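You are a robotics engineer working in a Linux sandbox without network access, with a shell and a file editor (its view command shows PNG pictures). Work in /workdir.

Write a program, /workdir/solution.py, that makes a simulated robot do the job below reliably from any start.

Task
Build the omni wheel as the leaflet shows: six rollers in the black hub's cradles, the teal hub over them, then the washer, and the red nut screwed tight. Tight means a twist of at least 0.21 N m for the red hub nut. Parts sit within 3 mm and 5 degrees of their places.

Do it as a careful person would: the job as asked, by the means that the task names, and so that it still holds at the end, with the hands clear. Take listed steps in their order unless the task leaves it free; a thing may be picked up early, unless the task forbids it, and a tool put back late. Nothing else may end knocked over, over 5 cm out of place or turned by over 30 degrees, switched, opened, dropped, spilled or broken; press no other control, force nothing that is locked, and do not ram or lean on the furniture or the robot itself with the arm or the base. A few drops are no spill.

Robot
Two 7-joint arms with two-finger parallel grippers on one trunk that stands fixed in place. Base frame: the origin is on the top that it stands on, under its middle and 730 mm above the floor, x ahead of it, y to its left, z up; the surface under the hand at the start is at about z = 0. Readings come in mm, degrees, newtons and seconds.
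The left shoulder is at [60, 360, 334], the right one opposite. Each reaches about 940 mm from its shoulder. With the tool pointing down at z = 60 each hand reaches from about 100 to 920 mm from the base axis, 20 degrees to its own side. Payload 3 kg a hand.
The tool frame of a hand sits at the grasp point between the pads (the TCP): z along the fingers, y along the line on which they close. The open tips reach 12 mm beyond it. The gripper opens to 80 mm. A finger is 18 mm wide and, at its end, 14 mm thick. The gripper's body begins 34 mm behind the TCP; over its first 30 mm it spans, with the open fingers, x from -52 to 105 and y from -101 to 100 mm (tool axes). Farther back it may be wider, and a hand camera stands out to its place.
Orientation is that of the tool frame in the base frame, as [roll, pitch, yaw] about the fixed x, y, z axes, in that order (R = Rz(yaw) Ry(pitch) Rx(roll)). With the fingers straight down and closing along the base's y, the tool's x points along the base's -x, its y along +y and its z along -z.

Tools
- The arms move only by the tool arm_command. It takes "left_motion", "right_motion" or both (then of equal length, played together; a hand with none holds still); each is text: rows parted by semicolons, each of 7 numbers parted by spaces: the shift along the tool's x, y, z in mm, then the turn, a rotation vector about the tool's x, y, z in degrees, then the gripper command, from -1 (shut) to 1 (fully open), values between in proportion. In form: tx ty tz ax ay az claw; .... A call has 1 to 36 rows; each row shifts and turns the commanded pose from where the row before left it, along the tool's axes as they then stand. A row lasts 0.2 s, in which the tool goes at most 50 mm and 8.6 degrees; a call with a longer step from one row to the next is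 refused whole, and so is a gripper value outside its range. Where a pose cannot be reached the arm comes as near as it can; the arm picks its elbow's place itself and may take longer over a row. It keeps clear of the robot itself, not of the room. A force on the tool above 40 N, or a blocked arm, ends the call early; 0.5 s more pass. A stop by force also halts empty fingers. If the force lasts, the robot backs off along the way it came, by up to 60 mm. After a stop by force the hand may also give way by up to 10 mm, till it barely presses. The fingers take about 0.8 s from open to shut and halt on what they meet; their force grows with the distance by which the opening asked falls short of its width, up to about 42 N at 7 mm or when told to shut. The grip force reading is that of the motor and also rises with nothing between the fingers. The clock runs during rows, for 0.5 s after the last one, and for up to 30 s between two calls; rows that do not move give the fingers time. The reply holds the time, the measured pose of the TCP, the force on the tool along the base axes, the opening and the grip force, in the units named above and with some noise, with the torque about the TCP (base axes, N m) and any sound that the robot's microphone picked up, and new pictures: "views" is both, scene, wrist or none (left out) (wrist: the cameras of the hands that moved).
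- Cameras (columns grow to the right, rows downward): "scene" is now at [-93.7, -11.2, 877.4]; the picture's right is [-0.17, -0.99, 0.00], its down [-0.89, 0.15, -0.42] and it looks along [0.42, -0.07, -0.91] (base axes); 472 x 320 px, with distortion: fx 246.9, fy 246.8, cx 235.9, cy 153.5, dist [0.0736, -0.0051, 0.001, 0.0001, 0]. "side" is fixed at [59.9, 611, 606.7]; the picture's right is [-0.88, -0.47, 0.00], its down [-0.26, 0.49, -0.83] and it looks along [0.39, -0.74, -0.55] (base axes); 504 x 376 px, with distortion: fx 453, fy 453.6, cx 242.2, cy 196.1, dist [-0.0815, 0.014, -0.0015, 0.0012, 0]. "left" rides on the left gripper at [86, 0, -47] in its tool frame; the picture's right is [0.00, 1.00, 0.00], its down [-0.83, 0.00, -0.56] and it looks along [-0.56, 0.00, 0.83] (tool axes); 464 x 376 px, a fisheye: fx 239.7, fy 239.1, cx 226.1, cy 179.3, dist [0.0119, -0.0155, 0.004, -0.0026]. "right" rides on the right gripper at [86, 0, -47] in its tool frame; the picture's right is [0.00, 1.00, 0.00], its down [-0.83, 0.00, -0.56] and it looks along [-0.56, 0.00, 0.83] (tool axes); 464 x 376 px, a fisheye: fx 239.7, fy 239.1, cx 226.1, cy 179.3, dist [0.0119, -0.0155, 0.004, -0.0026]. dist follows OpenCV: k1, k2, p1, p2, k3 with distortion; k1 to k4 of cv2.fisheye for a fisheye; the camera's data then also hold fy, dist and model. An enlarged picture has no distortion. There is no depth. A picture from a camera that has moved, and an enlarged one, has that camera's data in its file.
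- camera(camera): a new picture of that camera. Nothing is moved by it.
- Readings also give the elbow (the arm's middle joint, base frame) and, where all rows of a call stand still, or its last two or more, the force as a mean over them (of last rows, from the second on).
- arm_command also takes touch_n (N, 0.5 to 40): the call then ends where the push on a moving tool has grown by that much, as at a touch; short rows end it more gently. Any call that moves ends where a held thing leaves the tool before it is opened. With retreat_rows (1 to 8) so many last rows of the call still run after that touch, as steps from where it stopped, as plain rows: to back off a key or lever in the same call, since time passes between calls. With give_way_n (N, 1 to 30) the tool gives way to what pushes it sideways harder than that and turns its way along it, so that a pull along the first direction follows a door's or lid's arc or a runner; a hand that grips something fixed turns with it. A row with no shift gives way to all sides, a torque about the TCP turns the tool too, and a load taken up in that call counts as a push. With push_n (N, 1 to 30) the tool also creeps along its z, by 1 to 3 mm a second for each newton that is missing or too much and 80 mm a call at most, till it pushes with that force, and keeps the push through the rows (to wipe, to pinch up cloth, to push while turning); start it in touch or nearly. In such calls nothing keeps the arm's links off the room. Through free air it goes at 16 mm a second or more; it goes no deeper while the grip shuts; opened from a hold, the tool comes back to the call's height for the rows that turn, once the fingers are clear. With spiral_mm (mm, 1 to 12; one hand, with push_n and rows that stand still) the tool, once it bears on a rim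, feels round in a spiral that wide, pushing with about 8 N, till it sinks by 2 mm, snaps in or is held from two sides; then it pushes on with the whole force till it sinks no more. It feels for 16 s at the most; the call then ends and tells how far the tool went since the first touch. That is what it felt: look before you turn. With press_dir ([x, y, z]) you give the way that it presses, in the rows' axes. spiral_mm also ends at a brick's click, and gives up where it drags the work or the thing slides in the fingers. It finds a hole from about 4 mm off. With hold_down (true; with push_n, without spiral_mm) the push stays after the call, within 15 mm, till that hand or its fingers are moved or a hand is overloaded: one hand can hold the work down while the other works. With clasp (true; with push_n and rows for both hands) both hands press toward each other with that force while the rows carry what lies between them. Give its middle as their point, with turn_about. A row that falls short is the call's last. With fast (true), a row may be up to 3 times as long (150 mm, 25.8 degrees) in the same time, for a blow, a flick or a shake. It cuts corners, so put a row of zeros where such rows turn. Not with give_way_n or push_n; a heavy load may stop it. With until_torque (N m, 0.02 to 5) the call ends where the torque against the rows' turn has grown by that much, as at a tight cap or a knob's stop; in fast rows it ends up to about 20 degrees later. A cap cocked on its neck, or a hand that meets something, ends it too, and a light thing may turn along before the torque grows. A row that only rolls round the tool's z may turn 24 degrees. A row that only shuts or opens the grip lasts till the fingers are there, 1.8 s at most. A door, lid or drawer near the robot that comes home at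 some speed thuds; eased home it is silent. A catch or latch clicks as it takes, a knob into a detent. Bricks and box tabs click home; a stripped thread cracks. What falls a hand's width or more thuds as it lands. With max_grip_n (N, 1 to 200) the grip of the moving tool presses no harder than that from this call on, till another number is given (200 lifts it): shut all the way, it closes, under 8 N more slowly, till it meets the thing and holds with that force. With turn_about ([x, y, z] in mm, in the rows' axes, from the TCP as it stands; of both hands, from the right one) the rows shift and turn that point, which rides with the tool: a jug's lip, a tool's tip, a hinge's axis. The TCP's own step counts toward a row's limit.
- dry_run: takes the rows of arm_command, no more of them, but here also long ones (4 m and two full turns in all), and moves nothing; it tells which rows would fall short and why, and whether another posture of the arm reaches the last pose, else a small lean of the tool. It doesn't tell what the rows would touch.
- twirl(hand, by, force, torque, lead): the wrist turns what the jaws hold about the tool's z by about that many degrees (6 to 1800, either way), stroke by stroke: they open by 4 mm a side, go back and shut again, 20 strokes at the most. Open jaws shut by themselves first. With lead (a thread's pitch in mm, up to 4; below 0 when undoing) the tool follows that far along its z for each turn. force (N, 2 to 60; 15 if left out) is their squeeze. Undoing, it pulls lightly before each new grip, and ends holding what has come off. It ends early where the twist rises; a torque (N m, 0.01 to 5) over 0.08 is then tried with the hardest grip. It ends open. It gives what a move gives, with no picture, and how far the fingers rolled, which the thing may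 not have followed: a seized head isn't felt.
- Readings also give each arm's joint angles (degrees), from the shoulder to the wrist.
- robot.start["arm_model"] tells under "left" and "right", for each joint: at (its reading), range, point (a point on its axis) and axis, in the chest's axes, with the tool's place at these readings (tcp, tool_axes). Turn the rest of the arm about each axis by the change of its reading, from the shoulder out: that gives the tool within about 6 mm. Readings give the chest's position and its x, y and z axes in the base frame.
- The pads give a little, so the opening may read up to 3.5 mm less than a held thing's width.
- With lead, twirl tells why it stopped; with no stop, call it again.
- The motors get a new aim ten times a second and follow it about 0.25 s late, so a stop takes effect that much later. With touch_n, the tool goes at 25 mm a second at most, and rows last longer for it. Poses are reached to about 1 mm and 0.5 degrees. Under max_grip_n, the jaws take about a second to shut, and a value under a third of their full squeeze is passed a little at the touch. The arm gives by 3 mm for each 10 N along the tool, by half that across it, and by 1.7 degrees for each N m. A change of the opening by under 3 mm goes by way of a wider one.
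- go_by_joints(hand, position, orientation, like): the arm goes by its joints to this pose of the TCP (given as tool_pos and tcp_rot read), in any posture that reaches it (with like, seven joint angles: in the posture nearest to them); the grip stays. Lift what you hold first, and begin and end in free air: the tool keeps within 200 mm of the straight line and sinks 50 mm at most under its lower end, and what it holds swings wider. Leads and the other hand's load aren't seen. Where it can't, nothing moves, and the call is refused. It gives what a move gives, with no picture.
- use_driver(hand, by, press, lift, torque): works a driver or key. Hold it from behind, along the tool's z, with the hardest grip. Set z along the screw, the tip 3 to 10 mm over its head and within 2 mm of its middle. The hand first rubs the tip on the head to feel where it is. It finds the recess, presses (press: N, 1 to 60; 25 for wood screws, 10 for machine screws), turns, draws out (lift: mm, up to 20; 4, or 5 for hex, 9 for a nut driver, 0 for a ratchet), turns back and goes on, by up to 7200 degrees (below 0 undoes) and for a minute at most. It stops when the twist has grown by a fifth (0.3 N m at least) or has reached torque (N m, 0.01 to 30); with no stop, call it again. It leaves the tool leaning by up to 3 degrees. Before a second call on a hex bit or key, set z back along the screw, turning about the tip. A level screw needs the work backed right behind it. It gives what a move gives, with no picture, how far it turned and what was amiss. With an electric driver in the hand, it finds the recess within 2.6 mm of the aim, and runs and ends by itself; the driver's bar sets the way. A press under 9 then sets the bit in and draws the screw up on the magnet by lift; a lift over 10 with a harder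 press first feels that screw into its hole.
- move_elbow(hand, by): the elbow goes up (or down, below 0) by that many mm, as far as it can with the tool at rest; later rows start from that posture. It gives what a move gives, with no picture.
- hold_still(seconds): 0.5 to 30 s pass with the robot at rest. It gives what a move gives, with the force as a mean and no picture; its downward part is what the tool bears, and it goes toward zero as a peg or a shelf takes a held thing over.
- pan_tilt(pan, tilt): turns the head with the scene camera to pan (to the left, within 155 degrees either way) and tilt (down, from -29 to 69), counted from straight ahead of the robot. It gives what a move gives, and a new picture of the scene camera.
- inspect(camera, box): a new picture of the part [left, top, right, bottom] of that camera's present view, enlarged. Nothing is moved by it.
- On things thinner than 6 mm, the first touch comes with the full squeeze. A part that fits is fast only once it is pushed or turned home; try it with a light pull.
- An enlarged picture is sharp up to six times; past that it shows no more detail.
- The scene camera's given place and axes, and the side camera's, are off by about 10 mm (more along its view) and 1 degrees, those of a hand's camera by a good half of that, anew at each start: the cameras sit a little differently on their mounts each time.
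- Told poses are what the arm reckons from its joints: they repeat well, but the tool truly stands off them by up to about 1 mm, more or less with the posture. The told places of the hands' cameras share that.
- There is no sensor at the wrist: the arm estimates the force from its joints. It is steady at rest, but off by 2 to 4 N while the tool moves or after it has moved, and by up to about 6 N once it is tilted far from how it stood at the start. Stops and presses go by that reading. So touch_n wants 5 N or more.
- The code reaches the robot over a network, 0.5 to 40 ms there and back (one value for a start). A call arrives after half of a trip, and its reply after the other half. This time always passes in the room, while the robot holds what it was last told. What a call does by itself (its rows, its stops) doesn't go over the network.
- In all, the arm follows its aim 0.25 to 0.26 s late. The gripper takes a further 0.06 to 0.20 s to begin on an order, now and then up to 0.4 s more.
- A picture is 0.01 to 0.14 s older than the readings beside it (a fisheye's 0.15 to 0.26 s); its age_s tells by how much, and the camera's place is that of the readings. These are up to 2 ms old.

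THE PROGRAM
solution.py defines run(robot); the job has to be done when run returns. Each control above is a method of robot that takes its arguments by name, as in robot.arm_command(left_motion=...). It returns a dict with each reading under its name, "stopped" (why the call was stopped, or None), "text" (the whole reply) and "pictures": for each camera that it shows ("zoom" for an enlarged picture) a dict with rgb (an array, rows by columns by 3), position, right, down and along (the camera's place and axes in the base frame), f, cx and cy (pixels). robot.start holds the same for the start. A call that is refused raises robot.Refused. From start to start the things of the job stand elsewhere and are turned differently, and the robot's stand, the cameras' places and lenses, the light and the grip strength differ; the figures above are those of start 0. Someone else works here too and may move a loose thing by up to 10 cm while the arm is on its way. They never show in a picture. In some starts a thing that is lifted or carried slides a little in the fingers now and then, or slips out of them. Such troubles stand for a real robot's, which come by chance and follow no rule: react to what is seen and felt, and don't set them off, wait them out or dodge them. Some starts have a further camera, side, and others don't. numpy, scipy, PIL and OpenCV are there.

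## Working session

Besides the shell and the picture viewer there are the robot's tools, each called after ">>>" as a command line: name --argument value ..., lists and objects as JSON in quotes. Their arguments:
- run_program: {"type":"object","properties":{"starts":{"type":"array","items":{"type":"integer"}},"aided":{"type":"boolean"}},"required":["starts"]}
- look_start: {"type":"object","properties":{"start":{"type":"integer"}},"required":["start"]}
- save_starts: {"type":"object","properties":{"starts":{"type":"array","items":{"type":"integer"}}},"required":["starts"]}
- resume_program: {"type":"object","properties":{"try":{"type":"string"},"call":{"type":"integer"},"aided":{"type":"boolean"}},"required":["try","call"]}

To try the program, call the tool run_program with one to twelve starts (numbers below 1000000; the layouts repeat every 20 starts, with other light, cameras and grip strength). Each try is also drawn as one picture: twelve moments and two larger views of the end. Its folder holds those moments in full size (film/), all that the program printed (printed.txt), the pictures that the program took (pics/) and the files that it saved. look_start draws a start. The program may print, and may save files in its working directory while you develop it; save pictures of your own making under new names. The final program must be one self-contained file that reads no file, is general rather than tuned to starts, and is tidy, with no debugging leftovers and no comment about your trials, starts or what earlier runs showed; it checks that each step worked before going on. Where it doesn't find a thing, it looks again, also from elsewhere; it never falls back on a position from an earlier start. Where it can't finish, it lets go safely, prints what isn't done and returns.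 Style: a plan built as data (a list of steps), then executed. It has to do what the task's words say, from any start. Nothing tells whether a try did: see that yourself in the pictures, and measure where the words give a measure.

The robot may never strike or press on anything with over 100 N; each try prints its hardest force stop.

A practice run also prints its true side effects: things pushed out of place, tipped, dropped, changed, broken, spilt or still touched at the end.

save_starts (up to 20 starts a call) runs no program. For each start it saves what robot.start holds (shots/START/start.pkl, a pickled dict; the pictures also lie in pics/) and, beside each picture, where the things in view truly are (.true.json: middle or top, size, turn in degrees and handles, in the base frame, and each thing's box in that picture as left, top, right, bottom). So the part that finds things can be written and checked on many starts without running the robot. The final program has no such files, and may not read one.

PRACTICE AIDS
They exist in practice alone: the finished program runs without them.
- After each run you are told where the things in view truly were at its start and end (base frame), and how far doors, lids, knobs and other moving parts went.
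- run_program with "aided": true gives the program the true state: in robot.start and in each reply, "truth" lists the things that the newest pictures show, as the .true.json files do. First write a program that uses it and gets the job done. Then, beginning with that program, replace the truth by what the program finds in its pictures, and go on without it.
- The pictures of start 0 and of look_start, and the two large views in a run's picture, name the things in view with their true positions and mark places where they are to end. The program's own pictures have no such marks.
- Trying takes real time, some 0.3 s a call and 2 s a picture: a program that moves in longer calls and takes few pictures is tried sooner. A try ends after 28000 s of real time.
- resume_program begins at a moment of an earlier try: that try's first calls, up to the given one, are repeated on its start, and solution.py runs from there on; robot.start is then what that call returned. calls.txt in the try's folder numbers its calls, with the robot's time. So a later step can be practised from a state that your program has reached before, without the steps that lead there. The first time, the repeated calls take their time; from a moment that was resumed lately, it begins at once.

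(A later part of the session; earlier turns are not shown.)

View /workdir/runs/002_start1/pics/000_scene.png

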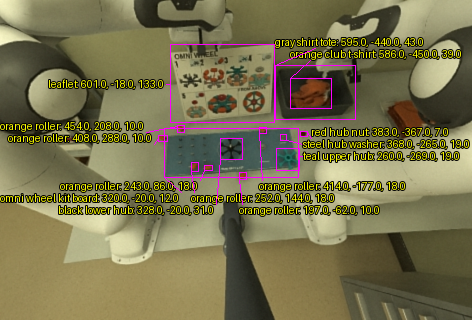

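```bash
cd /workdir; cat > tab.py <<'E'
import json,pickle,glob
for s in range(20):
    th={}
    seen=set()
    d=pickle.load(open(f'shots/{s}/start.pkl','rb'))
    print('== start',s,list(d['pictures']),'L',d['left_tool_pos'],'R',d['right_tool_pos'],d['head pan, tilt'],d['chest position'])
    for f in sorted(glob.glob(f'shots/{s}/pics/*.true.json')):
        for t in json.load(open(f))['things']:
            k=(t['name'],tuple(t['centre']))
            if k in seen: continue
            seen.add(k); th[k]=t
    for k in sorted(th):
        t=th[k]
        print('   ',t['name'][:16].ljust(16),t['centre'],t.get('yaw'),t.get('tilt'),t.get('foot_top_z'), t.get('size') if 'roller' not in t['name'] else '')
E
python3 tab.py
```

```text
== start 0 ['scene', 'right', 'left', 'side'] L [496.1, 167.0, 349.8] R [478.8, -228.9, 334.6] [-9.5, 64.9] [-0.1, 0.0, 334.0]
    black lower hub  [328.0, -70.0, 31.0] -90.0 0 [8.0, 53.0] [96.0, 102.0, 45.0]
    gray shirt tote  [595.0, -490.0, 43.0] 90.0 0 [0.0, 85.0] [310.0, 240.0, 85.0]
    leaflet          [586.0, -72.0, 133.0] -92.0 0 [0.0, 265.0] [420.0, 193.0, 265.0]
    omni wheel kit b [320.0, -70.0, 12.0] -90.0 0 [0.0, 24.0] [580.0, 200.0, 24.0]
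    orange club t-sh [586.0, -500.0, 39.0] None None None None
    orange roller    [234.0, 137.0, 18.0] -9.0 4 [7.0, 29.0] 
    orange roller    [248.0, 185.0, 18.0] -130.0 4 [7.0, 29.0] 
    orange roller    [325.0, 146.0, 18.0] -109.0 4 [7.0, 29.0] 
    orange roller    [340.0, -165.0, 18.0] -143.0 4 [7.0, 29.0] 
    orange roller    [446.0, 65.0, 10.0] -102.0 4 [-1.0, 21.0] 
    orange roller    [452.0, -11.0, 10.0] 75.0 4 [-1.0, 21.0] 
    red hub nut      [426.0, -98.0, 12.0] -119.0 40 [-6.0, 29.0] [28.0, 28.0, 13.0]
    steel hub washer [368.0, -315.0, 19.0] -90.0 0 [17.0, 20.0] [28.0, 28.0, 3.0]
    teal upper hub   [238.0, -215.0, 16.0] -8.0 0 [8.0, 23.0] [96.0, 102.0, 15.0]
== start 1 ['scene', 'right', 'left', 'side'] L [567.3, 57.0, 341.9] R [499.9, -449.1, 254.2] [-4.5, 64.8] [-0.0, -0.0, 334.0]
    black lower hub  [328.0, -20.0, 31.0] -90.0 0 [8.0, 53.0] [96.0, 102.0, 45.0]
    gray shirt tote  [595.0, -440.0, 43.0] 90.0 0 [0.0, 85.0] [310.0, 240.0, 85.0]
    leaflet          [601.0, -18.0, 133.0] -87.0 0 [0.0, 265.0] [420.0, 193.0, 265.0]
    omni wheel kit b [320.0, -20.0, 12.0] -90.0 0 [0.0, 24.0] [580.0, 200.0, 24.0]
    orange club t-sh [586.0, -450.0, 39.0] None None None None
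    orange roller    [197.0, -62.0, 10.0] -60.0 30 [-5.0, 24.0] 
    orange roller    [243.0, 86.0, 18.0] 102.0 4 [7.0, 29.0] 
    orange roller    [252.0, 144.0, 18.0] -35.0 4 [7.0, 29.0] 
    orange roller    [408.0, 288.0, 10.0] -117.0 1 [0.0, 20.0] 
    orange roller    [414.0, -177.0, 18.0] 40.0 4 [7.0, 29.0] 
    orange roller    [454.0, 208.0, 10.0] -144.0 4 [-1.0, 21.0] 
    red hub nut      [383.0, -367.0, 7.0] -34.0 0 [0.0, 13.0] [28.0, 28.0, 13.0]
    steel hub washer [368.0, -265.0, 19.0] -90.0 0 [17.0, 20.0] [28.0, 28.0, 3.0]
    teal upper hub   [260.0, -269.0, 19.0] -145.0 5 [6.0, 32.0] [96.0, 102.0, 15.0]
== start 2 ['scene', 'right', 'left', 'side'] L [515.6, 430.6, 290.4] R [557.8, -4.2, 301.5] [22.6, 64.0] [0.2, -0.0, 333.9]
    black lower hub  [328.0, 130.0, 31.0] -90.0 0 [8.0, 53.0] [96.0, 102.0, 45.0]
    gray shirt tote  [595.0, -290.0, 43.0] 90.0 0 [0.0, 85.0] [310.0, 240.0, 85.0]
    leaflet          [601.0, 126.0, 133.0] -90.0 0 [0.0, 265.0] [420.0, 193.0, 265.0]
    omni wheel kit b [320.0, 130.0, 12.0] -90.0 0 [0.0, 24.0] [580.0, 200.0, 24.0]
    orange club t-sh [586.0, -300.0, 39.0] None None None None
    orange roller    [249.0, -30.0, 18.0] 126.0 4 [7.0, 29.0] 
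    orange roller    [254.0, 435.0, 10.0] -27.0 4 [-1.0, 21.0] 
    orange roller    [361.0, 278.0, 18.0] -54.0 4 [7.0, 29.0] 
    orange roller    [416.0, 345.0, 18.0] 135.0 4 [7.0, 29.0] 
    orange roller    [426.0, 88.0, 15.0] -174.0 37 [-5.0, 35.0] 
    orange roller    [452.0, 243.0, 10.0] -50.0 4 [-1.0, 21.0] 
    red hub nut      [419.0, -104.0, 15.0] 130.0 0 [8.0, 21.0] [28.0, 28.0, 13.0]
    steel hub washer [368.0, -115.0, 19.0] -90.0 0 [17.0, 20.0] [28.0, 28.0, 3.0]
    teal upper hub   [191.0, 115.0, 13.0] 66.0 6 [-2.0, 27.0] [96.0, 102.0, 15.0]
== start 3 ['scene', 'right', 'left', 'side'] L [494.8, 181.7, 349.1] R [527.8, -230.8, 333.7] [-19.1, 65.1] [-0.1, 0.1, 333.9]
    black lower hub  [278.0, -70.0, 31.0] -90.0 0 [8.0, 53.0] [96.0, 102.0, 45.0]
    gray shirt tote  [545.0, -490.0, 43.0] 90.0 0 [0.0, 85.0] [310.0, 240.0, 85.0]
    leaflet          [561.0, -83.0, 133.0] -88.0 0 [0.0, 265.0] [420.0, 193.0, 265.0]
    omni wheel kit b [270.0, -70.0, 12.0] -90.0 0 [0.0, 24.0] [580.0, 200.0, 24.0]
    orange club t-sh [536.0, -500.0, 39.0] None None None None
    orange roller    [147.0, 138.0, 10.0] 166.0 4 [-1.0, 21.0] 
    orange roller    [185.0, 38.0, 18.0] 164.0 4 [7.0, 29.0] 
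    orange roller    [282.0, 50.0, 18.0] -68.0 4 [7.0, 29.0] 
    orange roller    [368.0, 87.0, 18.0] 123.0 4 [7.0, 29.0] 
    orange roller    [400.0, -146.0, 10.0] 32.0 60 [-5.0, 24.0] 
    orange roller    [403.0, -48.0, 10.0] -179.0 4 [-1.0, 21.0] 
    red hub nut      [138.0, -111.0, 7.0] 104.0 0 [0.0, 13.0] [28.0, 28.0, 13.0]
    steel hub washer [318.0, -315.0, 19.0] -90.0 0 [17.0, 20.0] [28.0, 28.0, 3.0]
    teal upper hub   [214.0, -217.0, 18.0] -160.0 4 [7.0, 30.0] [96.0, 102.0, 15.0]
== start 4 ['scene', 'right', 'left', 'side'] L [473.1, 199.5, 339.6] R [564.5, -265.8, 340.6] [-6.3, 59.6] [-0.2, 0.2, 333.9]
    black lower hub  [328.0, 30.0, 31.0] -90.0 0 [8.0, 53.0] [96.0, 102.0, 45.0]
    gray shirt tote  [595.0, -390.0, 43.0] 90.0 0 [0.0, 85.0] [310.0, 240.0, 85.0]
    leaflet          [592.0, 71.0, 133.0] -92.0 0 [0.0, 265.0] [420.0, 193.0, 265.0]
    omni wheel kit b [320.0, 30.0, 12.0] -90.0 0 [0.0, 24.0] [580.0, 200.0, 24.0]
    orange club t-sh [586.0, -400.0, 39.0] None None None None
    orange roller    [228.0, 210.0, 18.0] 16.0 4 [7.0, 29.0] 
    orange roller    [236.0, 308.0, 18.0] -149.0 4 [7.0, 29.0] 
    orange roller    [241.0, -27.0, 18.0] -144.0 4 [7.0, 29.0] 
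    orange roller    [346.0, 350.0, 10.0] 158.0 4 [-1.0, 21.0] 
    orange roller    [439.0, 285.0, 10.0] 115.0 4 [-1.0, 21.0] 
    orange roller    [446.0, 35.0, 10.0] 131.0 4 [-1.0, 21.0] 
    red hub nut      [445.0, -120.0, 7.0] -15.0 0 [0.0, 13.0] [28.0, 28.0, 13.0]
    steel hub washer [368.0, -215.0, 19.0] -90.0 0 [17.0, 20.0] [28.0, 28.0, 3.0]
    teal upper hub   [204.0, -183.0, 14.0] -149.0 7 [-2.0, 29.0] [96.0, 102.0, 15.0]
== start 5 ['scene', 'right', 'left', 'side'] L [620.6, 268.9, 288.2] R [559.5, -217.2, 313.6] [1.7, 60.9] [0.0, 0.1, 334.0]
    gray shirt tote  [595.0, -390.0, 43.0] 90.0 0 [0.0, 85.0] [310.0, 240.0, 85.0]
    leaflet          [590.0, 33.0, 133.0] -92.0 0 [0.0, 265.0] [420.0, 193.0, 265.0]
    orange club t-sh [586.0, -400.0, 39.0] None None None None
    orange roller    [197.0, 138.0, 10.0] 146.0 4 [-1.0, 21.0] 
    orange roller    [238.0, 83.0, 18.0] -171.0 4 [7.0, 29.0] 
    orange roller    [244.0, 213.0, 18.0] 56.0 4 [7.0, 29.0] 
    orange roller    [256.0, 372.0, 10.0] -134.0 4 [-1.0, 21.0] 
    orange roller    [413.0, 10.0, 18.0] 173.0 4 [7.0, 29.0] 
    orange roller    [431.0, 79.0, 13.0] 176.0 38 [-7.0, 33.0] 
    red hub nut      [451.0, -164.0, 7.0] 116.0 0 [0.0, 13.0] [28.0, 28.0, 13.0]
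    steel hub washer [368.0, -215.0, 19.0] -90.0 0 [17.0, 20.0] [28.0, 28.0, 3.0]
    teal upper hub   [272.0, -133.0, 19.0] 91.0 4 [8.0, 30.0] [96.0, 102.0, 15.0]
== start 6 ['scene', 'right', 'left', 'side'] L [585.8, 346.8, 345.3] R [571.6, -151.5, 246.1] [9.8, 62.8] [0.2, -0.1, 333.9]
    black lower hub  [328.0, 80.0, 31.0] -90.0 0 [8.0, 53.0] [96.0, 102.0, 45.0]
    gray shirt tote  [595.0, -340.0, 43.0] 90.0 0 [0.0, 85.0] [310.0, 240.0, 85.0]
    leaflet          [601.0, 127.0, 133.0] -92.0 0 [0.0, 265.0] [420.0, 193.0, 265.0]
    omni wheel kit b [320.0, 80.0, 12.0] -90.0 0 [0.0, 24.0] [580.0, 200.0, 24.0]
    orange club t-sh [586.0, -350.0, 39.0] None None None None
    orange roller    [223.0, 14.0, 18.0] 54.0 4 [7.0, 29.0] 
    orange roller    [375.0, 189.0, 18.0] -37.0 4 [7.0, 29.0] 
    orange roller    [440.0, 113.0, 10.0] 144.0 4 [-1.0, 21.0] 
    orange roller    [440.0, 171.0, 10.0] -146.0 4 [-1.0, 21.0] 
    orange roller    [444.0, 356.0, 10.0] 52.0 4 [-1.0, 21.0] 
    orange roller    [451.0, -41.0, 10.0] -35.0 4 [-1.0, 21.0] 
    red hub nut      [453.0, 50.0, 7.0] 46.0 0 [0.0, 13.0] [28.0, 28.0, 13.0]
    steel hub washer [368.0, -165.0, 19.0] -90.0 0 [17.0, 20.0] [28.0, 28.0, 3.0]
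    teal upper hub   [192.0, -100.0, 13.0] 103.0 6 [-1.0, 26.0] [96.0, 102.0, 15.0]
== start 7 ['scene', 'right', 'left', 'side'] L [554.0, 380.2, 276.7] R [522.3, -133.3, 345.1] [13.4, 62.5] [0.0, -0.1, 334.0]
    black lower hub  [328.0, 30.0, 31.0] -90.0 0 [8.0, 53.0] [96.0, 102.0, 45.0]
    gray shirt tote  [595.0, -390.0, 43.0] 90.0 0 [0.0, 85.0] [310.0, 240.0, 85.0]
    leaflet          [587.0, 19.0, 133.0] -97.0 0 [0.0, 265.0] [420.0, 193.0, 265.0]
    omni wheel kit b [320.0, 30.0, 12.0] -90.0 0 [0.0, 24.0] [580.0, 200.0, 24.0]
    orange club t-sh [586.0, -400.0, 39.0] None None None None
    orange roller    [222.0, 227.0, 18.0] 62.0 4 [7.0, 29.0] 
    orange roller    [247.0, 104.0, 18.0] -72.0 4 [7.0, 29.0] 
    orange roller    [268.0, 176.0, 18.0] -18.0 4 [7.0, 29.0] 
    orange roller    [374.0, 339.0, 10.0] -115.0 4 [-1.0, 21.0] 
    orange roller    [457.0, 307.0, 10.0] -91.0 4 [-1.0, 21.0] 
    orange roller    [483.0, 66.0, 10.0] -85.0 30 [-5.0, 24.0] 
    red hub nut      [416.0, -182.0, 15.0] -47.0 0 [8.0, 21.0] [28.0, 28.0, 13.0]
    steel hub washer [368.0, -215.0, 19.0] -90.0 0 [17.0, 20.0] [28.0, 28.0, 3.0]
    teal upper hub   [251.0, -105.0, 16.0] 160.0 0 [8.0, 23.0] [96.0, 102.0, 15.0]
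== start 8 ['scene', 'right', 'left', 'side'] L [485.7, 318.1, 339.9] R [674.7, -174.4, 304.0] [13.8, 64.4] [-0.0, -0.2, 334.2]
    gray shirt tote  [595.0, -390.0, 43.0] 90.0 0 [0.0, 85.0] [310.0, 240.0, 85.0]
    leaflet          [604.0, 80.0, 133.0] -86.0 0 [0.0, 265.0] [420.0, 193.0, 265.0]
    orange club t-sh [586.0, -400.0, 39.0] None None None None
    orange roller    [225.0, 265.0, 18.0] 83.0 4 [7.0, 29.0] 
    orange roller    [231.0, 140.0, 18.0] 79.0 4 [7.0, 29.0] 
    orange roller    [293.0, 346.0, 10.0] -9.0 4 [-1.0, 21.0] 
    orange roller    [345.0, 174.0, 18.0] 140.0 4 [7.0, 29.0] 
    orange roller    [439.0, 126.0, 10.0] 55.0 60 [-5.0, 24.0] 
    orange roller    [443.0, 94.0, 10.0] 156.0 120 [-5.0, 24.0] 
    red hub nut      [245.0, -170.0, 15.0] 142.0 0 [8.0, 21.0] [28.0, 28.0, 13.0]
    steel hub washer [368.0, -215.0, 19.0] -90.0 0 [17.0, 20.0] [28.0, 28.0, 3.0]
    teal upper hub   [387.0, -121.0, 18.0] 64.0 4 [5.0, 31.0] [96.0, 102.0, 15.0]
== start 9 ['scene', 'right', 'left', 'side'] L [544.9, 369.3, 329.2] R [577.3, -111.3, 335.3] [0.0, 69.0] [-0.0, 0.2, 334.0]
    gray shirt tote  [495.0, -340.0, 43.0] 90.0 0 [0.0, 85.0] [310.0, 240.0, 85.0]
    leaflet          [497.0, 49.0, 133.0] -89.0 0 [0.0, 265.0] [420.0, 193.0, 265.0]
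    orange club t-sh [486.0, -350.0, 39.0] None None None None
    orange roller    [123.0, 253.0, 18.0] -45.0 4 [7.0, 29.0] 
    orange roller    [131.0, 180.0, 18.0] -31.0 4 [7.0, 29.0] 
    orange roller    [134.0, 79.0, 18.0] -128.0 4 [7.0, 29.0] 
    orange roller    [195.0, 204.0, 18.0] -139.0 4 [7.0, 29.0] 
    orange roller    [307.0, 395.0, 10.0] -166.0 4 [-1.0, 21.0] 
    orange roller    [331.0, 316.0, 10.0] -102.0 4 [-1.0, 21.0] 
    red hub nut      [180.0, -200.0, 15.0] -158.0 0 [8.0, 21.0] [28.0, 28.0, 13.0]
    steel hub washer [268.0, -165.0, 19.0] -90.0 0 [17.0, 20.0] [28.0, 28.0, 3.0]
    teal upper hub   [292.0, -56.0, 18.0] 104.0 4 [5.0, 30.0] [96.0, 102.0, 15.0]
== start 10 ['scene', 'right', 'left', 'side'] L [548.5, 192.6, 254.4] R [514.1, -288.5, 332.0] [-0.5, 61.7] [-0.0, 0.1, 334.0]
    black lower hub  [328.0, -20.0, 31.0] -90.0 0 [8.0, 53.0] [96.0, 102.0, 45.0]
    gray shirt tote  [595.0, -440.0, 43.0] 90.0 0 [0.0, 85.0] [310.0, 240.0, 85.0]
    leaflet          [613.0, 46.0, 133.0] -92.0 0 [0.0, 265.0] [420.0, 193.0, 265.0]
    omni wheel kit b [320.0, -20.0, 12.0] -90.0 0 [0.0, 24.0] [580.0, 200.0, 24.0]
    orange club t-sh [586.0, -450.0, 39.0] None None None None
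    orange roller    [196.0, 142.0, 10.0] -67.0 90 [-1.0, 21.0] 
    orange roller    [240.0, 52.0, 18.0] 129.0 4 [7.0, 29.0] 
    orange roller    [257.0, 293.0, 10.0] -135.0 90 [-1.0, 21.0] 
    orange roller    [368.0, 289.0, 10.0] -118.0 4 [-1.0, 21.0] 
    orange roller    [443.0, 192.0, 10.0] 50.0 4 [-1.0, 21.0] 
    orange roller    [445.0, -44.0, 10.0] -67.0 4 [-1.0, 21.0] 
    red hub nut      [257.0, -245.0, 15.0] 103.0 0 [8.0, 21.0] [28.0, 28.0, 13.0]
    steel hub washer [368.0, -265.0, 19.0] -90.0 0 [17.0, 20.0] [28.0, 28.0, 3.0]
    teal upper hub   [311.0, -146.0, 20.0] 71.0 6 [6.0, 35.0] [96.0, 102.0, 15.0]
== start 11 ['scene', 'right', 'left', 'side'] L [522.8, 134.7, 285.2] R [554.4, -357.0, 279.3] [-7.4, 63.9] [-0.0, 0.0, 334.1]
    black lower hub  [328.0, -70.0, 31.0] -90.0 0 [8.0, 53.0] [96.0, 102.0, 45.0]
    gray shirt tote  [595.0, -490.0, 43.0] 90.0 0 [0.0, 85.0] [310.0, 240.0, 85.0]
    leaflet          [613.0, -100.0, 133.0] -89.0 0 [0.0, 265.0] [420.0, 193.0, 265.0]
    omni wheel kit b [320.0, -70.0, 12.0] -90.0 0 [0.0, 24.0] [580.0, 200.0, 24.0]
    orange club t-sh [586.0, -500.0, 39.0] None None None None
    orange roller    [201.0, -47.0, 10.0] 111.0 4 [-1.0, 21.0] 
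    orange roller    [202.0, 26.0, 10.0] 103.0 90 [-1.0, 21.0] 
    orange roller    [239.0, 177.0, 18.0] -31.0 4 [7.0, 29.0] 
    orange roller    [395.0, 179.0, 18.0] -89.0 4 [7.0, 29.0] 
    orange roller    [409.0, -9.0, 18.0] 81.0 4 [7.0, 29.0] 
    orange roller    [451.0, -39.0, 10.0] -84.0 4 [-1.0, 21.0] 
    red hub nut      [245.0, -120.0, 15.0] 93.0 0 [8.0, 21.0] [28.0, 28.0, 13.0]
    steel hub washer [368.0, -315.0, 19.0] -90.0 0 [17.0, 20.0] [28.0, 28.0, 3.0]
    teal upper hub   [400.0, -220.0, 16.0] -121.0 0 [8.0, 23.0] [96.0, 102.0, 15.0]
== start 12 ['scene', 'right', 'left', 'side'] L [435.0, 412.3, 352.6] R [551.7, -57.6, 347.7] [0.7, 59.6] [0.1, 0.0, 334.2]
    gray shirt tote  [545.0, -340.0, 43.0] 90.0 0 [0.0, 85.0] [310.0, 240.0, 85.0]
    leaflet          [545.0, 51.0, 133.0] -90.0 0 [0.0, 265.0] [420.0, 193.0, 265.0]
    orange club t-sh [536.0, -350.0, 39.0] None None None None
    orange roller    [141.0, -19.0, 10.0] 21.0 4 [-1.0, 21.0] 
    orange roller    [187.0, 321.0, 18.0] -19.0 4 [7.0, 29.0] 
    orange roller    [287.0, 350.0, 18.0] 149.0 4 [7.0, 29.0] 
    orange roller    [364.0, 102.0, 18.0] 114.0 4 [7.0, 29.0] 
    orange roller    [368.0, 296.0, 18.0] -166.0 4 [7.0, 29.0] 
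    orange roller    [400.0, 247.0, 10.0] -55.0 4 [-1.0, 21.0] 
    red hub nut      [403.0, -148.0, 7.0] -109.0 0 [0.0, 13.0] [28.0, 28.0, 13.0]
    steel hub washer [318.0, -165.0, 19.0] -90.0 0 [17.0, 20.0] [28.0, 28.0, 3.0]
    teal upper hub   [207.0, -146.0, 16.0] 48.0 0 [8.0, 23.0] [96.0, 102.0, 15.0]
== start 13 ['scene', 'right', 'left', 'side'] L [548.8, 110.2, 268.8] R [444.1, -268.0, 347.2] [-15.1, 60.1] [0.1, 0.1, 334.1]
    black lower hub  [228.0, -70.0, 31.0] -90.0 0 [8.0, 53.0] [96.0, 102.0, 45.0]
    gray shirt tote  [495.0, -490.0, 43.0] 90.0 0 [0.0, 85.0] [310.0, 240.0, 85.0]
    leaflet          [465.0, -85.0, 133.0] -90.0 0 [0.0, 265.0] [420.0, 193.0, 265.0]
    orange club t-sh [486.0, -500.0, 39.0] None None None None
    orange roller    [132.0, 126.0, 18.0] -114.0 4 [7.0, 29.0] 
    orange roller    [142.0, 32.0, 18.0] 99.0 4 [7.0, 29.0] 
    orange roller    [168.0, -155.0, 18.0] 0.0 4 [7.0, 29.0] 
    orange roller    [197.0, 182.0, 18.0] -51.0 4 [7.0, 29.0] 
    orange roller    [296.0, 184.0, 18.0] -164.0 4 [7.0, 29.0] 
    orange roller    [360.0, -167.0, 10.0] 96.0 150 [-5.0, 24.0] 
    red hub nut      [104.0, -174.0, 7.0] -126.0 0 [0.0, 13.0] [28.0, 28.0, 13.0]
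    steel hub washer [268.0, -315.0, 19.0] -90.0 0 [17.0, 20.0] [28.0, 28.0, 3.0]
    teal upper hub   [107.0, -58.0, 14.0] 1.0 8 [0.0, 28.0] [96.0, 102.0, 15.0]
== start 14 ['scene', 'right', 'left', 'side'] L [463.7, 473.1, 356.4] R [525.4, 12.6, 309.8] [16.9, 62.4] [0.0, -0.1, 334.0]
    black lower hub  [328.0, 80.0, 31.0] -90.0 0 [8.0, 53.0] [96.0, 102.0, 45.0]
    leaflet          [619.0, 104.0, 133.0] -91.0 0 [0.0, 265.0] [420.0, 193.0, 265.0]
    omni wheel kit b [320.0, 80.0, 12.0] -90.0 0 [0.0, 24.0] [580.0, 200.0, 24.0]
    orange roller    [203.0, 259.0, 10.0] -47.0 4 [-1.0, 21.0] 
    orange roller    [297.0, 185.0, 18.0] -27.0 4 [7.0, 29.0] 
    orange roller    [432.0, 243.0, 10.0] 110.0 30 [-5.0, 24.0] 
    orange roller    [443.0, 27.0, 10.0] 79.0 90 [-1.0, 21.0] 
    orange roller    [450.0, 192.0, 10.0] -135.0 4 [-1.0, 21.0] 
    orange roller    [468.0, 329.0, 10.0] 79.0 4 [-1.0, 21.0] 
    red hub nut      [241.0, 82.0, 15.0] -178.0 0 [8.0, 21.0] [28.0, 28.0, 13.0]
    steel hub washer [368.0, -165.0, 19.0] -90.0 0 [17.0, 20.0] [28.0, 28.0, 3.0]
    teal upper hub   [280.0, -43.0, 19.0] -89.0 4 [8.0, 30.0] [96.0, 102.0, 15.0]
== start 15 ['scene', 'right', 'left', 'side'] L [587.5, 216.1, 294.4] R [602.9, -214.3, 344.0] [-13.3, 66.0] [-0.0, -0.1, 333.9]
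    gray shirt tote  [595.0, -490.0, 43.0] 90.0 0 [0.0, 85.0] [310.0, 240.0, 85.0]
    leaflet          [594.0, -15.0, 133.0] -91.0 0 [0.0, 265.0] [420.0, 193.0, 265.0]
    orange club t-sh [586.0, -500.0, 39.0] None None None None
    orange roller    [203.0, 174.0, 10.0] 39.0 4 [-1.0, 21.0] 
    orange roller    [204.0, 88.0, 10.0] 60.0 4 [-1.0, 21.0] 
    orange roller    [387.0, 248.0, 10.0] -165.0 4 [-1.0, 21.0] 
    orange roller    [433.0, 85.0, 10.0] 115.0 60 [-5.0, 24.0] 
    orange roller    [457.0, 46.0, 10.0] -21.0 6 [-2.0, 22.0] 
    orange roller    [467.0, -97.0, 10.0] -118.0 60 [-5.0, 24.0] 
    red hub nut      [416.0, -150.0, 15.0] 15.0 0 [8.0, 21.0] [28.0, 28.0, 13.0]
    steel hub washer [368.0, -315.0, 19.0] -90.0 0 [17.0, 20.0] [28.0, 28.0, 3.0]
    teal upper hub   [258.0, -258.0, 16.0] -45.0 0 [8.0, 23.0] [96.0, 102.0, 15.0]
== start 16 ['scene', 'right', 'left', 'side'] L [500.5, 223.7, 312.3] R [539.1, -116.5, 307.6] [6.5, 64.3] [0.1, 0.1, 334.0]
    black lower hub  [328.0, -70.0, 31.0] -90.0 0 [8.0, 53.0] [96.0, 102.0, 45.0]
    leaflet          [601.0, -62.0, 133.0] -95.0 0 [0.0, 265.0] [420.0, 193.0, 265.0]
    omni wheel kit b [320.0, -70.0, 12.0] -90.0 0 [0.0, 24.0] [580.0, 200.0, 24.0]
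    orange roller    [223.0, 173.0, 18.0] 6.0 4 [7.0, 29.0] 
    orange roller    [235.0, -42.0, 18.0] 120.0 4 [7.0, 29.0] 
    orange roller    [244.0, 233.0, 10.0] 177.0 4 [-1.0, 21.0] 
    orange roller    [337.0, 167.0, 18.0] -159.0 4 [7.0, 29.0] 
    orange roller    [340.0, 88.0, 18.0] -22.0 4 [7.0, 29.0] 
    orange roller    [446.0, 193.0, 10.0] 38.0 4 [-1.0, 21.0] 
    red hub nut      [231.0, -135.0, 15.0] 161.0 0 [8.0, 21.0] [28.0, 28.0, 13.0]
    steel hub washer [368.0, -315.0, 19.0] -90.0 0 [17.0, 20.0] [28.0, 28.0, 3.0]
    teal upper hub   [336.0, -190.0, 20.0] -107.0 6 [8.0, 33.0] [96.0, 102.0, 15.0]
== start 17 ['scene', 'right', 'left', 'side'] L [425.5, 519.6, 338.0] R [598.0, 34.2, 252.9] [22.2, 64.3] [0.0, 0.0, 334.1]
    black lower hub  [328.0, 80.0, 31.0] -90.0 0 [8.0, 53.0] [96.0, 102.0, 45.0]
    gray shirt tote  [595.0, -340.0, 43.0] 90.0 0 [0.0, 85.0] [310.0, 240.0, 85.0]
    leaflet          [601.0, 61.0, 133.0] -88.0 0 [0.0, 265.0] [420.0, 193.0, 265.0]
    omni wheel kit b [320.0, 80.0, 12.0] -90.0 0 [0.0, 24.0] [580.0, 200.0, 24.0]
    orange club t-sh [586.0, -350.0, 39.0] None None None None
    orange roller    [229.0, 228.0, 18.0] -5.0 4 [7.0, 29.0] 
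    orange roller    [241.0, 122.0, 18.0] 86.0 4 [7.0, 29.0] 
    orange roller    [260.0, 389.0, 10.0] -4.0 120 [-5.0, 24.0] 
    orange roller    [288.0, 173.0, 18.0] 103.0 4 [7.0, 29.0] 
    orange roller    [429.0, 384.0, 10.0] 19.0 4 [-1.0, 21.0] 
    orange roller    [455.0, 259.0, 10.0] 17.0 4 [-1.0, 21.0] 
    red hub nut      [446.0, 80.0, 7.0] 143.0 0 [0.0, 13.0] [28.0, 28.0, 13.0]
    steel hub washer [368.0, -165.0, 19.0] -90.0 0 [17.0, 20.0] [28.0, 28.0, 3.0]
    teal upper hub   [269.0, -76.0, 16.0] -175.0 0 [8.0, 23.0] [96.0, 102.0, 15.0]
== start 18 ['scene', 'right', 'left', 'side'] L [429.4, 434.5, 330.9] R [551.6, -31.2, 277.1] [-1.1, 62.5] [0.1, 0.0, 334.0]
    black lower hub  [328.0, 30.0, 31.0] -90.0 0 [8.0, 53.0] [96.0, 102.0, 45.0]
    gray shirt tote  [595.0, -390.0, 43.0] 90.0 0 [0.0, 85.0] [310.0, 240.0, 85.0]
    leaflet          [584.0, 22.0, 133.0] -89.0 0 [0.0, 265.0] [420.0, 193.0, 265.0]
    omni wheel kit b [320.0, 30.0, 12.0] -90.0 0 [0.0, 24.0] [580.0, 200.0, 24.0]
    orange club t-sh [586.0, -400.0, 39.0] None None None None
    orange roller    [207.0, 238.0, 10.0] 109.0 4 [-1.0, 21.0] 
    orange roller    [239.0, 108.0, 18.0] -68.0 4 [7.0, 29.0] 
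    orange roller    [352.0, 301.0, 18.0] 18.0 4 [7.0, 29.0] 
    orange roller    [437.0, 233.0, 10.0] -119.0 90 [-1.0, 21.0] 
    orange roller    [448.0, -5.0, 10.0] -109.0 4 [-1.0, 21.0] 
    orange roller    [485.0, 299.0, 10.0] 86.0 30 [-5.0, 24.0] 
    red hub nut      [210.0, 46.0, 9.0] 9.0 16 [-2.0, 19.0] [28.0, 28.0, 13.0]
    steel hub washer [368.0, -215.0, 19.0] -90.0 0 [17.0, 20.0] [28.0, 28.0, 3.0]
    teal upper hub   [244.0, -297.0, 12.0] 124.0 5 [-2.0, 26.0] [96.0, 102.0, 15.0]
== start 19 ['scene', 'right', 'left', 'side'] L [537.4, 371.0, 269.7] R [555.5, -70.9, 262.9] [-0.1, 65.0] [-0.2, 0.0, 333.8]
    black lower hub  [328.0, 80.0, 31.0] -90.0 0 [8.0, 53.0] [96.0, 102.0, 45.0]
    gray shirt tote  [595.0, -340.0, 43.0] 90.0 0 [0.0, 85.0] [310.0, 240.0, 85.0]
    leaflet          [587.0, 64.0, 133.0] -89.0 0 [0.0, 265.0] [420.0, 193.0, 265.0]
    omni wheel kit b [320.0, 80.0, 12.0] -90.0 0 [0.0, 24.0] [580.0, 200.0, 24.0]
    orange club t-sh [586.0, -350.0, 39.0] None None None None
    orange roller    [200.0, -34.0, 10.0] 25.0 4 [-1.0, 21.0] 
    orange roller    [203.0, 221.0, 10.0] -51.0 90 [-1.0, 21.0] 
    orange roller    [240.0, 305.0, 18.0] -139.0 4 [7.0, 29.0] 
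    orange roller    [403.0, 239.0, 18.0] -157.0 4 [7.0, 29.0] 
    orange roller    [459.0, 30.0, 10.0] 108.0 4 [-1.0, 21.0] 
    orange roller    [469.0, 320.0, 10.0] -156.0 4 [-1.0, 21.0] 
    red hub nut      [411.0, -62.0, 15.0] -116.0 0 [8.0, 21.0] [28.0, 28.0, 13.0]
    steel hub washer [368.0, -165.0, 19.0] -90.0 0 [17.0, 20.0] [28.0, 28.0, 3.0]
    teal upper hub   [238.0, -136.0, 16.0] 161.0 0 [8.0, 23.0] [96.0, 102.0, 15.0]
```

```bash
cd /workdir; python3 -c "
import pickle,numpy as np,cv2
ims=[]
for s in range(20):
    d=pickle.load(open(f'shots/{s}/start.pkl','rb'))
    im=d['pictures']['scene']['rgb']; print(s,im.shape,d['pictures']['scene']['f'],d['pictures']['right']['rgb'].shape,d['pictures']['right']['f'],d['pictures']['right']['model'],d['pictures']['scene']['position'])
    ims.append(cv2.resize(im,(472,320)))
cv2.imwrite('pics/all_scene.png',np.vstack([np.hstack(ims[i*4:i*4+4]) for i in range(5)])[:,:,::-1])
"
```

```text
0 (320, 472, 3) 246.9 (376, 464, 3) 239.7 fisheye [-93.7 -11.2 877.4]
1 (320, 472, 3) 209.9 (376, 464, 3) 239.7 fisheye [-92.8  -5.3 877.6]
2 (320, 472, 3) 206.8 (376, 464, 3) 239.7 fisheye [-96.7  26.3 878.6]
3 (320, 472, 3) 193.3 (376, 464, 3) 239.7 fisheye [-96.7 -22.  877.2]
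4 (320, 472, 3) 214.3 (376, 464, 3) 239.7 fisheye [-85.7  -8.2 884.1]
5 (320, 472, 3) 249.5 (376, 464, 3) 239.7 fisheye [-87.1   2.1 882.3]
6 (320, 472, 3) 212.4 (376, 464, 3) 239.7 fisheye [-90.8  12.  879.9]
7 (320, 472, 3) 190.3 (376, 464, 3) 239.7 fisheye [-91.2  16.4 880.4]
8 (320, 472, 3) 195.3 (376, 464, 3) 239.7 fisheye [-94.   16.1 878. ]
9 (320, 472, 3) 211.8 (376, 464, 3) 239.7 fisheye [-99.1  -0.  872.8]
10 (320, 472, 3) 215.0 (376, 464, 3) 239.7 fisheye [-8.810e+01 -7.000e-01  8.814e+02]
11 (320, 472, 3) 196.1 (376, 464, 3) 239.7 fisheye [-91.9  -8.8 878.6]
12 (320, 472, 3) 208.4 (376, 464, 3) 239.7 fisheye [-85.2   0.9 884. ]
13 (320, 472, 3) 216.6 (376, 464, 3) 239.7 fisheye [-88.5 -19.4 883.4]
14 (320, 472, 3) 204.9 (376, 464, 3) 239.7 fisheye [-92.2  20.6 880.4]
15 (320, 472, 3) 219.4 (376, 464, 3) 239.7 fisheye [-96.2 -15.  876.1]
16 (320, 472, 3) 199.6 (376, 464, 3) 239.7 fisheye [-92.4   7.7 878.1]
17 (320, 472, 3) 184.2 (376, 464, 3) 239.7 fisheye [-95.6  26.2 875. ]
18 (320, 472, 3) 209.5 (376, 464, 3) 239.7 fisheye [-89.3  -1.3 880.4]
19 (320, 472, 3) 226.5 (376, 464, 3) 239.7 fisheye [-9.290e+01 -1.000e-01  8.773e+02]
```

View /workdir/pics/all_scene.png

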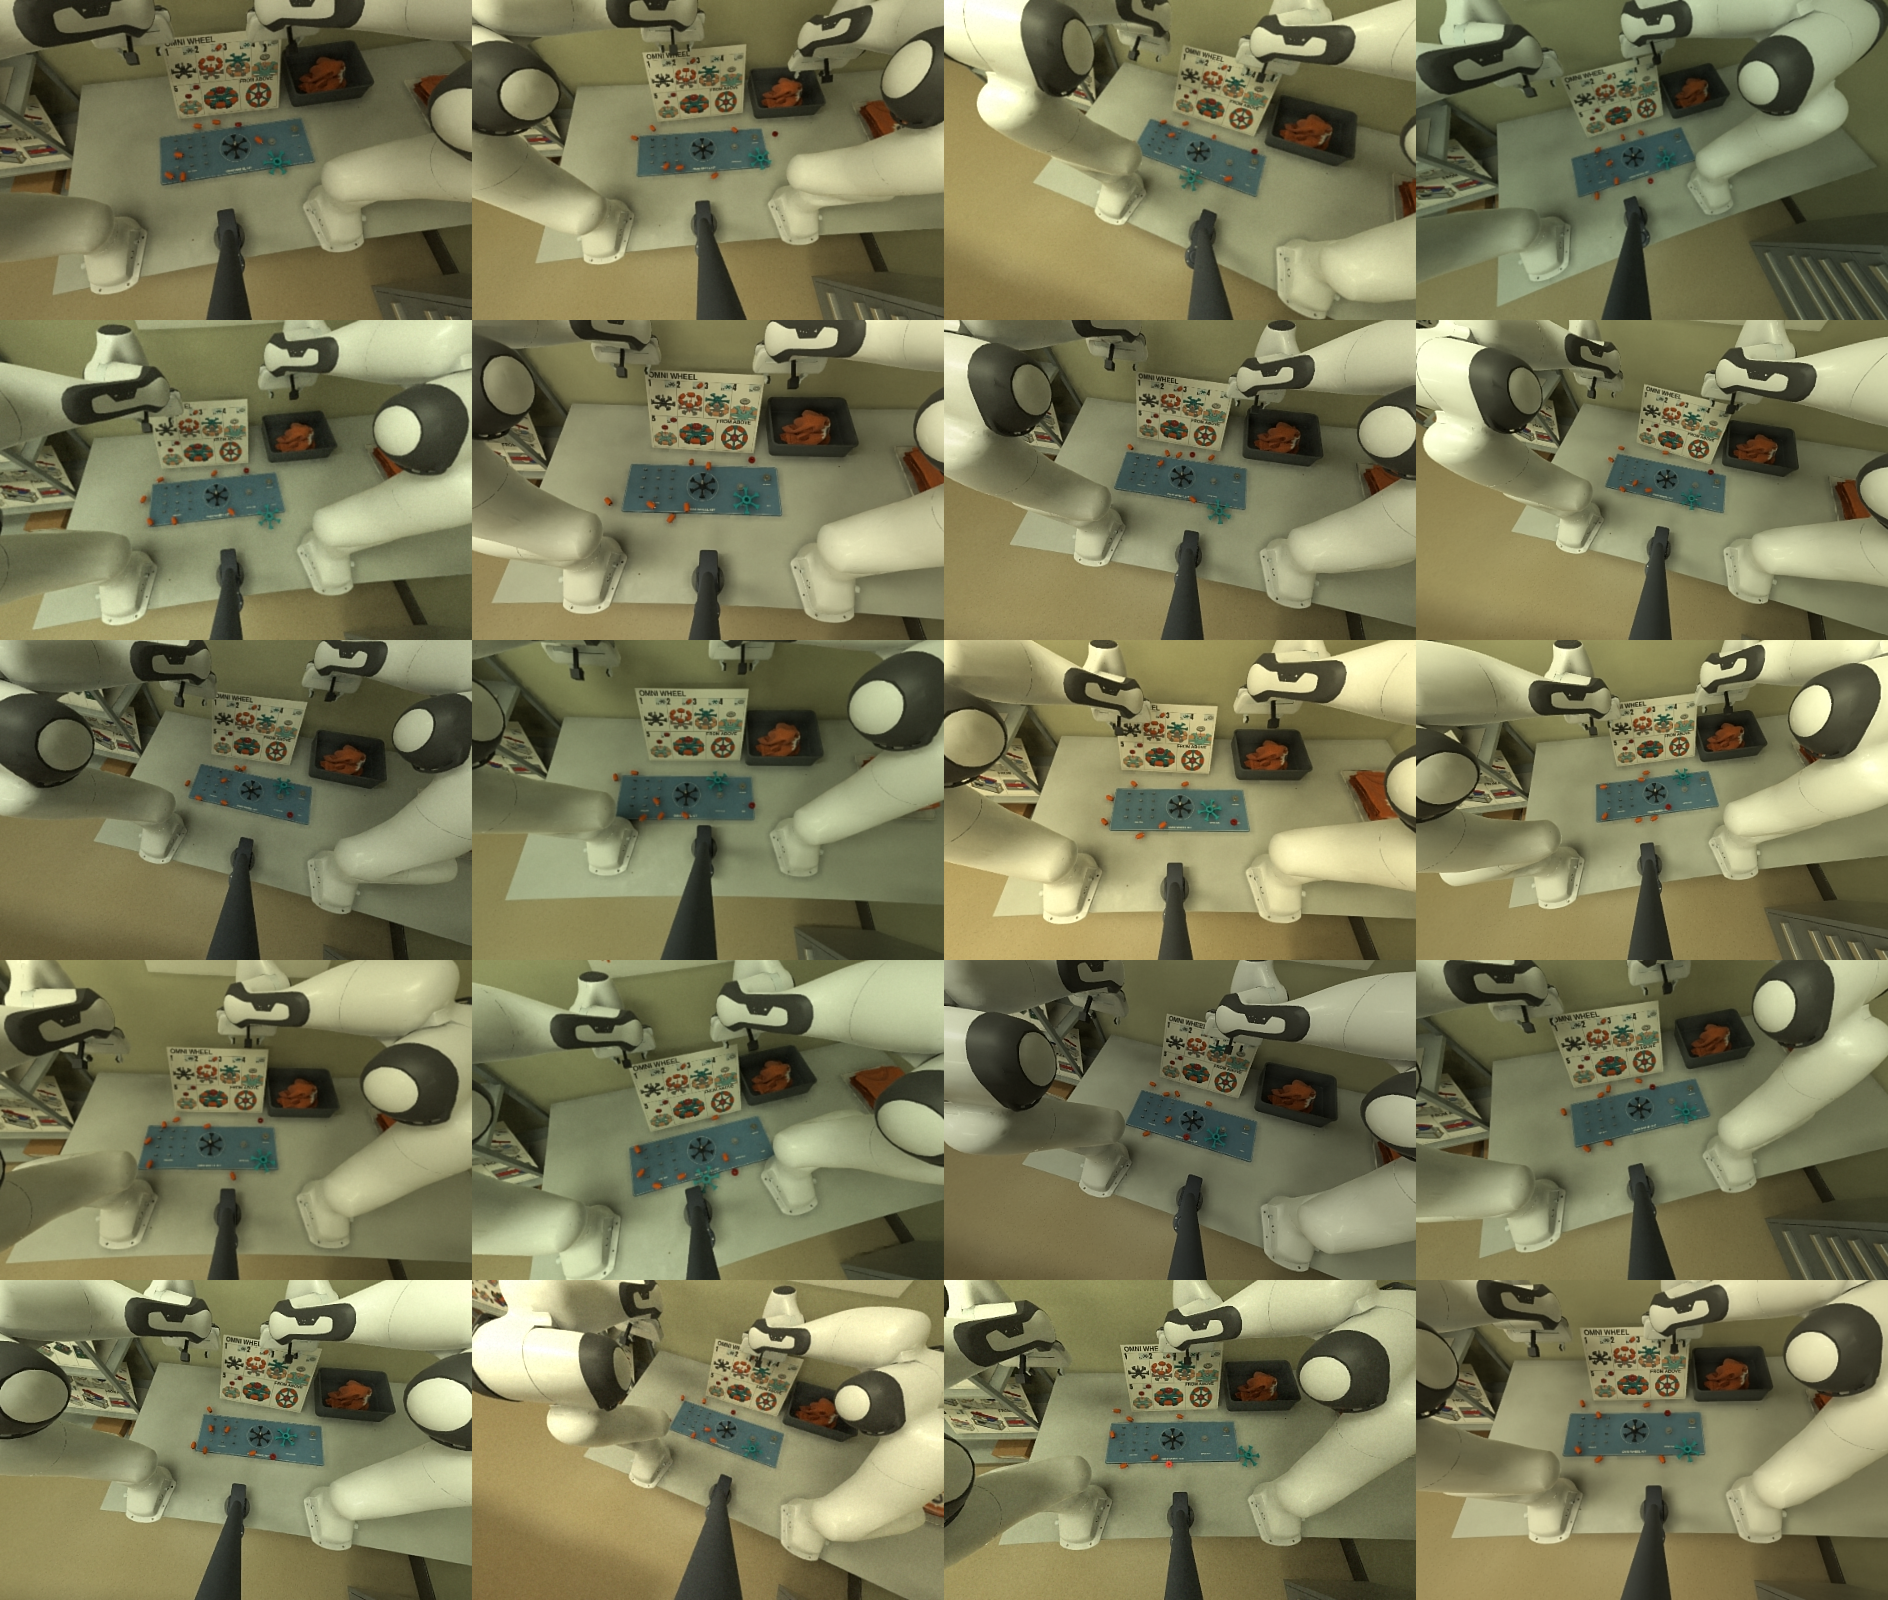

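```bash
cd /workdir; mkdir -p dev; cat > dev/base.py <<'E'
import numpy as np, cv2, pickle, math
from scipy.spatial.transform import Rotation as Rot

def down(yaw, lean=0.0):
    """tool pointing down; yaw = base direction of the tool's -x (view direction); lean tips the camera's view"""
    R0 = np.diag([-1.0, 1.0, -1.0])
    return Rot.from_euler('z', yaw, degrees=True).as_matrix() @ R0 @ Rot.from_euler('y', lean, degrees=True).as_matrix()

class Arm:
    def __init__(s, robot, hand, st):
        s.r, s.h, s.st = robot, hand, st
        s.g = 1.0
    @property
    def p(s): return np.array(s.st['last'][s.h+'_tool_pos'], float)
    @property
    def R(s): return Rot.from_euler('xyz', s.st['last'][s.h+'_tcp_rot'], degrees=True).as_matrix()
    def call(s, rows, **kw):
        txt = '; '.join(' '.join('%.3f' % v for v in r) for r in rows)
        out = s.r.arm_command(**{s.h+'_motion': txt}, **kw)
        s.st['last'] = out
        return out
    def rows(s, p, R=None, g=None, step=45.0, turn=8.0):
        p0, R0 = s.p, s.R
        R = R0 if R is None else R
        if g is not None: s.g = g
        rv = Rot.from_matrix(R0.T @ R).as_rotvec()
        n = max(1, math.ceil(np.linalg.norm(p-p0)/step), math.ceil(np.degrees(np.linalg.norm(rv))/turn))
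        rows = []
        for i in range(n):
            Ri = R0 @ Rot.from_rotvec(rv*i/n).as_matrix()
            rows.append([*(Ri.T @ (p-p0)/n), *np.degrees(rv/n), s.g])
        return rows
    def move(s, p, R=None, g=None, step=45.0, **kw):
        p = np.array(p, float)
        rows = s.rows(p, R, g, step)
        for i in range(0, len(rows), 36):
            out = s.call(rows[i:i+36], **kw)
        print(s.h, 'move', np.round(p,1), '->', s.p, out[s.h+'_tcp_rot'], out['stopped'], 'F', out[s.h+'_ft_force'], 'op', out[s.h+'_opening'], 'J', out[s.h+'_joint angles'])
        return out
E
cat dev/base.py > solution.py; cat >> solution.py <<'E'
def run(robot):
    st={'last':robot.start}
    L,R=Arm(robot,'left',st),Arm(robot,'right',st)
    log=[]
    def keep(o,n):
        log.append((n,o['pictures'],o.get('truth'),{k:v for k,v in o.items() if k not in('pictures','truth')}))
    o=robot.inspect(camera='scene',box=[155,20,290,125]); keep(o,'leaflet'); print(o['text']); print({k:v for k,v in o['pictures']['zoom'].items() if k!='rgb'},o['pictures']['zoom']['rgb'].shape)
    o=robot.inspect(camera='right',box=[175,90,460,310]); keep(o,'leaflet2')
    o=robot.inspect(camera='scene',box=[150,105,320,195]); keep(o,'board');print({k:v for k,v in o['pictures']['zoom'].items() if k!='rgb'},o['pictures']['zoom']['rgb'].shape)
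    R.move([330,-70,330],down(0))
    R.move([330,-70,110],down(0))
    o=robot.camera(camera='right'); keep(o,'hub');print(o['text'])
    o=robot.inspect(camera='right',box=[126,20,326,200]); keep(o,'hubz');print({k:v for k,v in o['pictures']['zoom'].items() if k!='rgb'},o['pictures']['zoom']['rgb'].shape)
    R.move([300,-215,90],down(0))
    o=robot.camera(camera='right'); keep(o,'teal')
    R.move([368,-315,70],down(0))
    o=robot.camera(camera='right'); keep(o,'washer')
    o=robot.inspect(camera='right',box=[166,70,286,170]); keep(o,'washerz')
    R.move([400,-98,90],down(0))
    o=robot.camera(camera='right'); keep(o,'nut')
    pickle.dump(log,open('log.pkl','wb'))
E
```

```text
(no output)
```

>>> run_program --starts '[0]' --aided true

```text
start 0: the program ran to its end; ended at 8 s after 14 calls; force stops 0; side effects: none; picture: runs/003_start0/film.png
truly, at the start (base frame, mm): orange roller middle [452.0, -11.0, 10.0], turned 75.0 degrees; orange roller middle [234.0, 137.0, 18.0], turned -9.0 degrees; orange roller middle [325.0, 146.0, 18.0], turned -109.0 degrees; orange roller middle [340.0, -165.0, 18.0], turned -143.0 degrees; orange roller middle [446.0, 65.0, 10.0], turned -102.0 degrees; orange roller middle [248.0, 185.0, 18.0], turned -130.0 degrees; teal upper hub middle [238.0, -215.0, 16.0], turned -8.0 degrees; steel hub washer middle [368.0, -315.0, 19.0], turned -90.0 degrees; red hub nut middle [426.0, -98.0, 12.0], turned -119.0 degrees; leaflet middle [586.0, -72.0, 133.0], turned -92.0 degrees; black lower hub middle [328.0, -70.0, 31.0], turned -90.0 degrees; omni wheel kit board middle [320.0, -70.0, 12.0], turned -90.0 degrees; orange club t-shirt middle [586.0, -500.0, 39.0], its own corners (two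 of the hem, then the upper outer ends) [[667.0, -505.0, 6.0], [591.0, -523.0, 5.0], [570.0, -402.0, 5.0], [647.0, -573.0, 7.0]], the middle of its top edge [494.0, -447.0, 6.0], 17% lying open; gray shirt tote middle [595.0, -490.0, 43.0], turned 90.0 degrees
truly, at the end (base frame, mm): orange roller middle [452.0, -11.0, 10.0], turned 75.0 degrees; orange roller middle [234.0, 137.0, 18.0], turned -9.0 degrees; orange roller middle [325.0, 146.0, 18.0], turned -109.0 degrees; orange roller middle [340.0, -165.0, 18.0], turned -143.0 degrees; orange roller middle [446.0, 65.0, 10.0], turned -102.0 degrees; orange roller middle [248.0, 185.0, 18.0], turned -130.0 degrees; teal upper hub middle [238.0, -215.0, 16.0], turned -8.0 degrees; steel hub washer middle [368.0, -315.0, 19.0], turned -90.0 degrees; red hub nut middle [426.0, -98.0, 12.0], turned -119.0 degrees; black lower hub middle [328.0, -70.0, 31.0], turned -90.0 degrees; omni wheel kit board middle [320.0, -70.0, 12.0], turned -90.0 degrees; leaflet middle [586.0, -72.0, 133.0], turned -92.0 degrees; gray shirt tote middle [595.0, -490.0, 43.0], turned 90.0 degrees; orange club t-shirt middle [586.0, -500.0, 39.0], its own corners (two of the hem, then the upper outer ends) [[667.0, -505.0, 6.0], [591.0, -523.0, 5.0], [570.0, -402.0, 5.0], [647.0, -573.0, 7.0]], the middle of its top edge [494.0, -447.0, 6.0], 17% lying open
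3.10 times; it has an f, cx and cy of its own
{'position': array([-93.7, -11.2, 877.4]), 'right': array([-0.1658, -0.9862,  0.    ]), 'down': array([-0.8932,  0.1502, -0.4239]), 'along': array([ 0.418 , -0.0703, -0.9057]), 'f': 765.9, 'cx': 276.8, 'cy': 406.5, 'age_s': 0.049} (319, 472, 3)
{'position': array([-93.7, -11.2, 877.4]), 'right': array([-0.1658, -0.9862,  0.    ]), 'down': array([-0.8932,  0.1502, -0.4239]), 'along': array([ 0.418 , -0.0703, -0.9057]), 'f': 691.1, 'cx': 238.4, 'cy': 169.2, 'age_s': 0.033} (319, 472, 3)
right move [330. -70. 330.] -> [329.3 -70.2 330.1] [-179.9, 0.1, -180.0] None F [0.7, -0.8, -0.3] op 79.9 J [19.4, -29.5, 25.7, 145.6, 13.9, 62.2, 35.6]
right move [330. -70. 110.] -> [330.1 -68.9 110.7] [-179.9, 0.0, -180.0] None F [0.6, -1.1, 1.0] op 79.9 J [13.0, 2.7, 33.3, 156.7, -4.1, 21.2, 50.1]
taken
{'position': array([244.4, -68.7, 158.4]), 'right': array([-7.0e-04,  1.0e+00, -2.2e-03]), 'down': array([0.8272, 0.0018, 0.5618]), 'along': array([ 0.5619, -0.0014, -0.8272]), 'f': 437.8, 'cx': 232.1, 'cy': 396.9, 'age_s': 0.204} (464, 464, 3)
right move [ 300. -215.   90.] -> [ 300.  -215.6   89. ] [179.5, 0.0, -179.9] None F [0.4, 1.2, -0.3] op 79.9 J [-21.5, -12.9, 67.9, 173.7, 49.2, 16.3, -2.0]
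right move [ 368. -315.   70.] -> [ 367.8 -314.8   70.8] [-179.7, -0.1, -179.8] None F [-1.8, 0.8, 0.5] op 79.9 J [-55.2, 3.8, 56.9, 170.0, -23.4, 8.7, 24.5]
right move [400. -98.  90.] -> [401.1 -97.9  90.3] [-179.7, 0.0, 179.7] None F [-1.0, -1.2, 0.2] op 79.9 J [-18.7, 17.1, 50.3, 148.6, -34.0, 24.3, 62.3]
```

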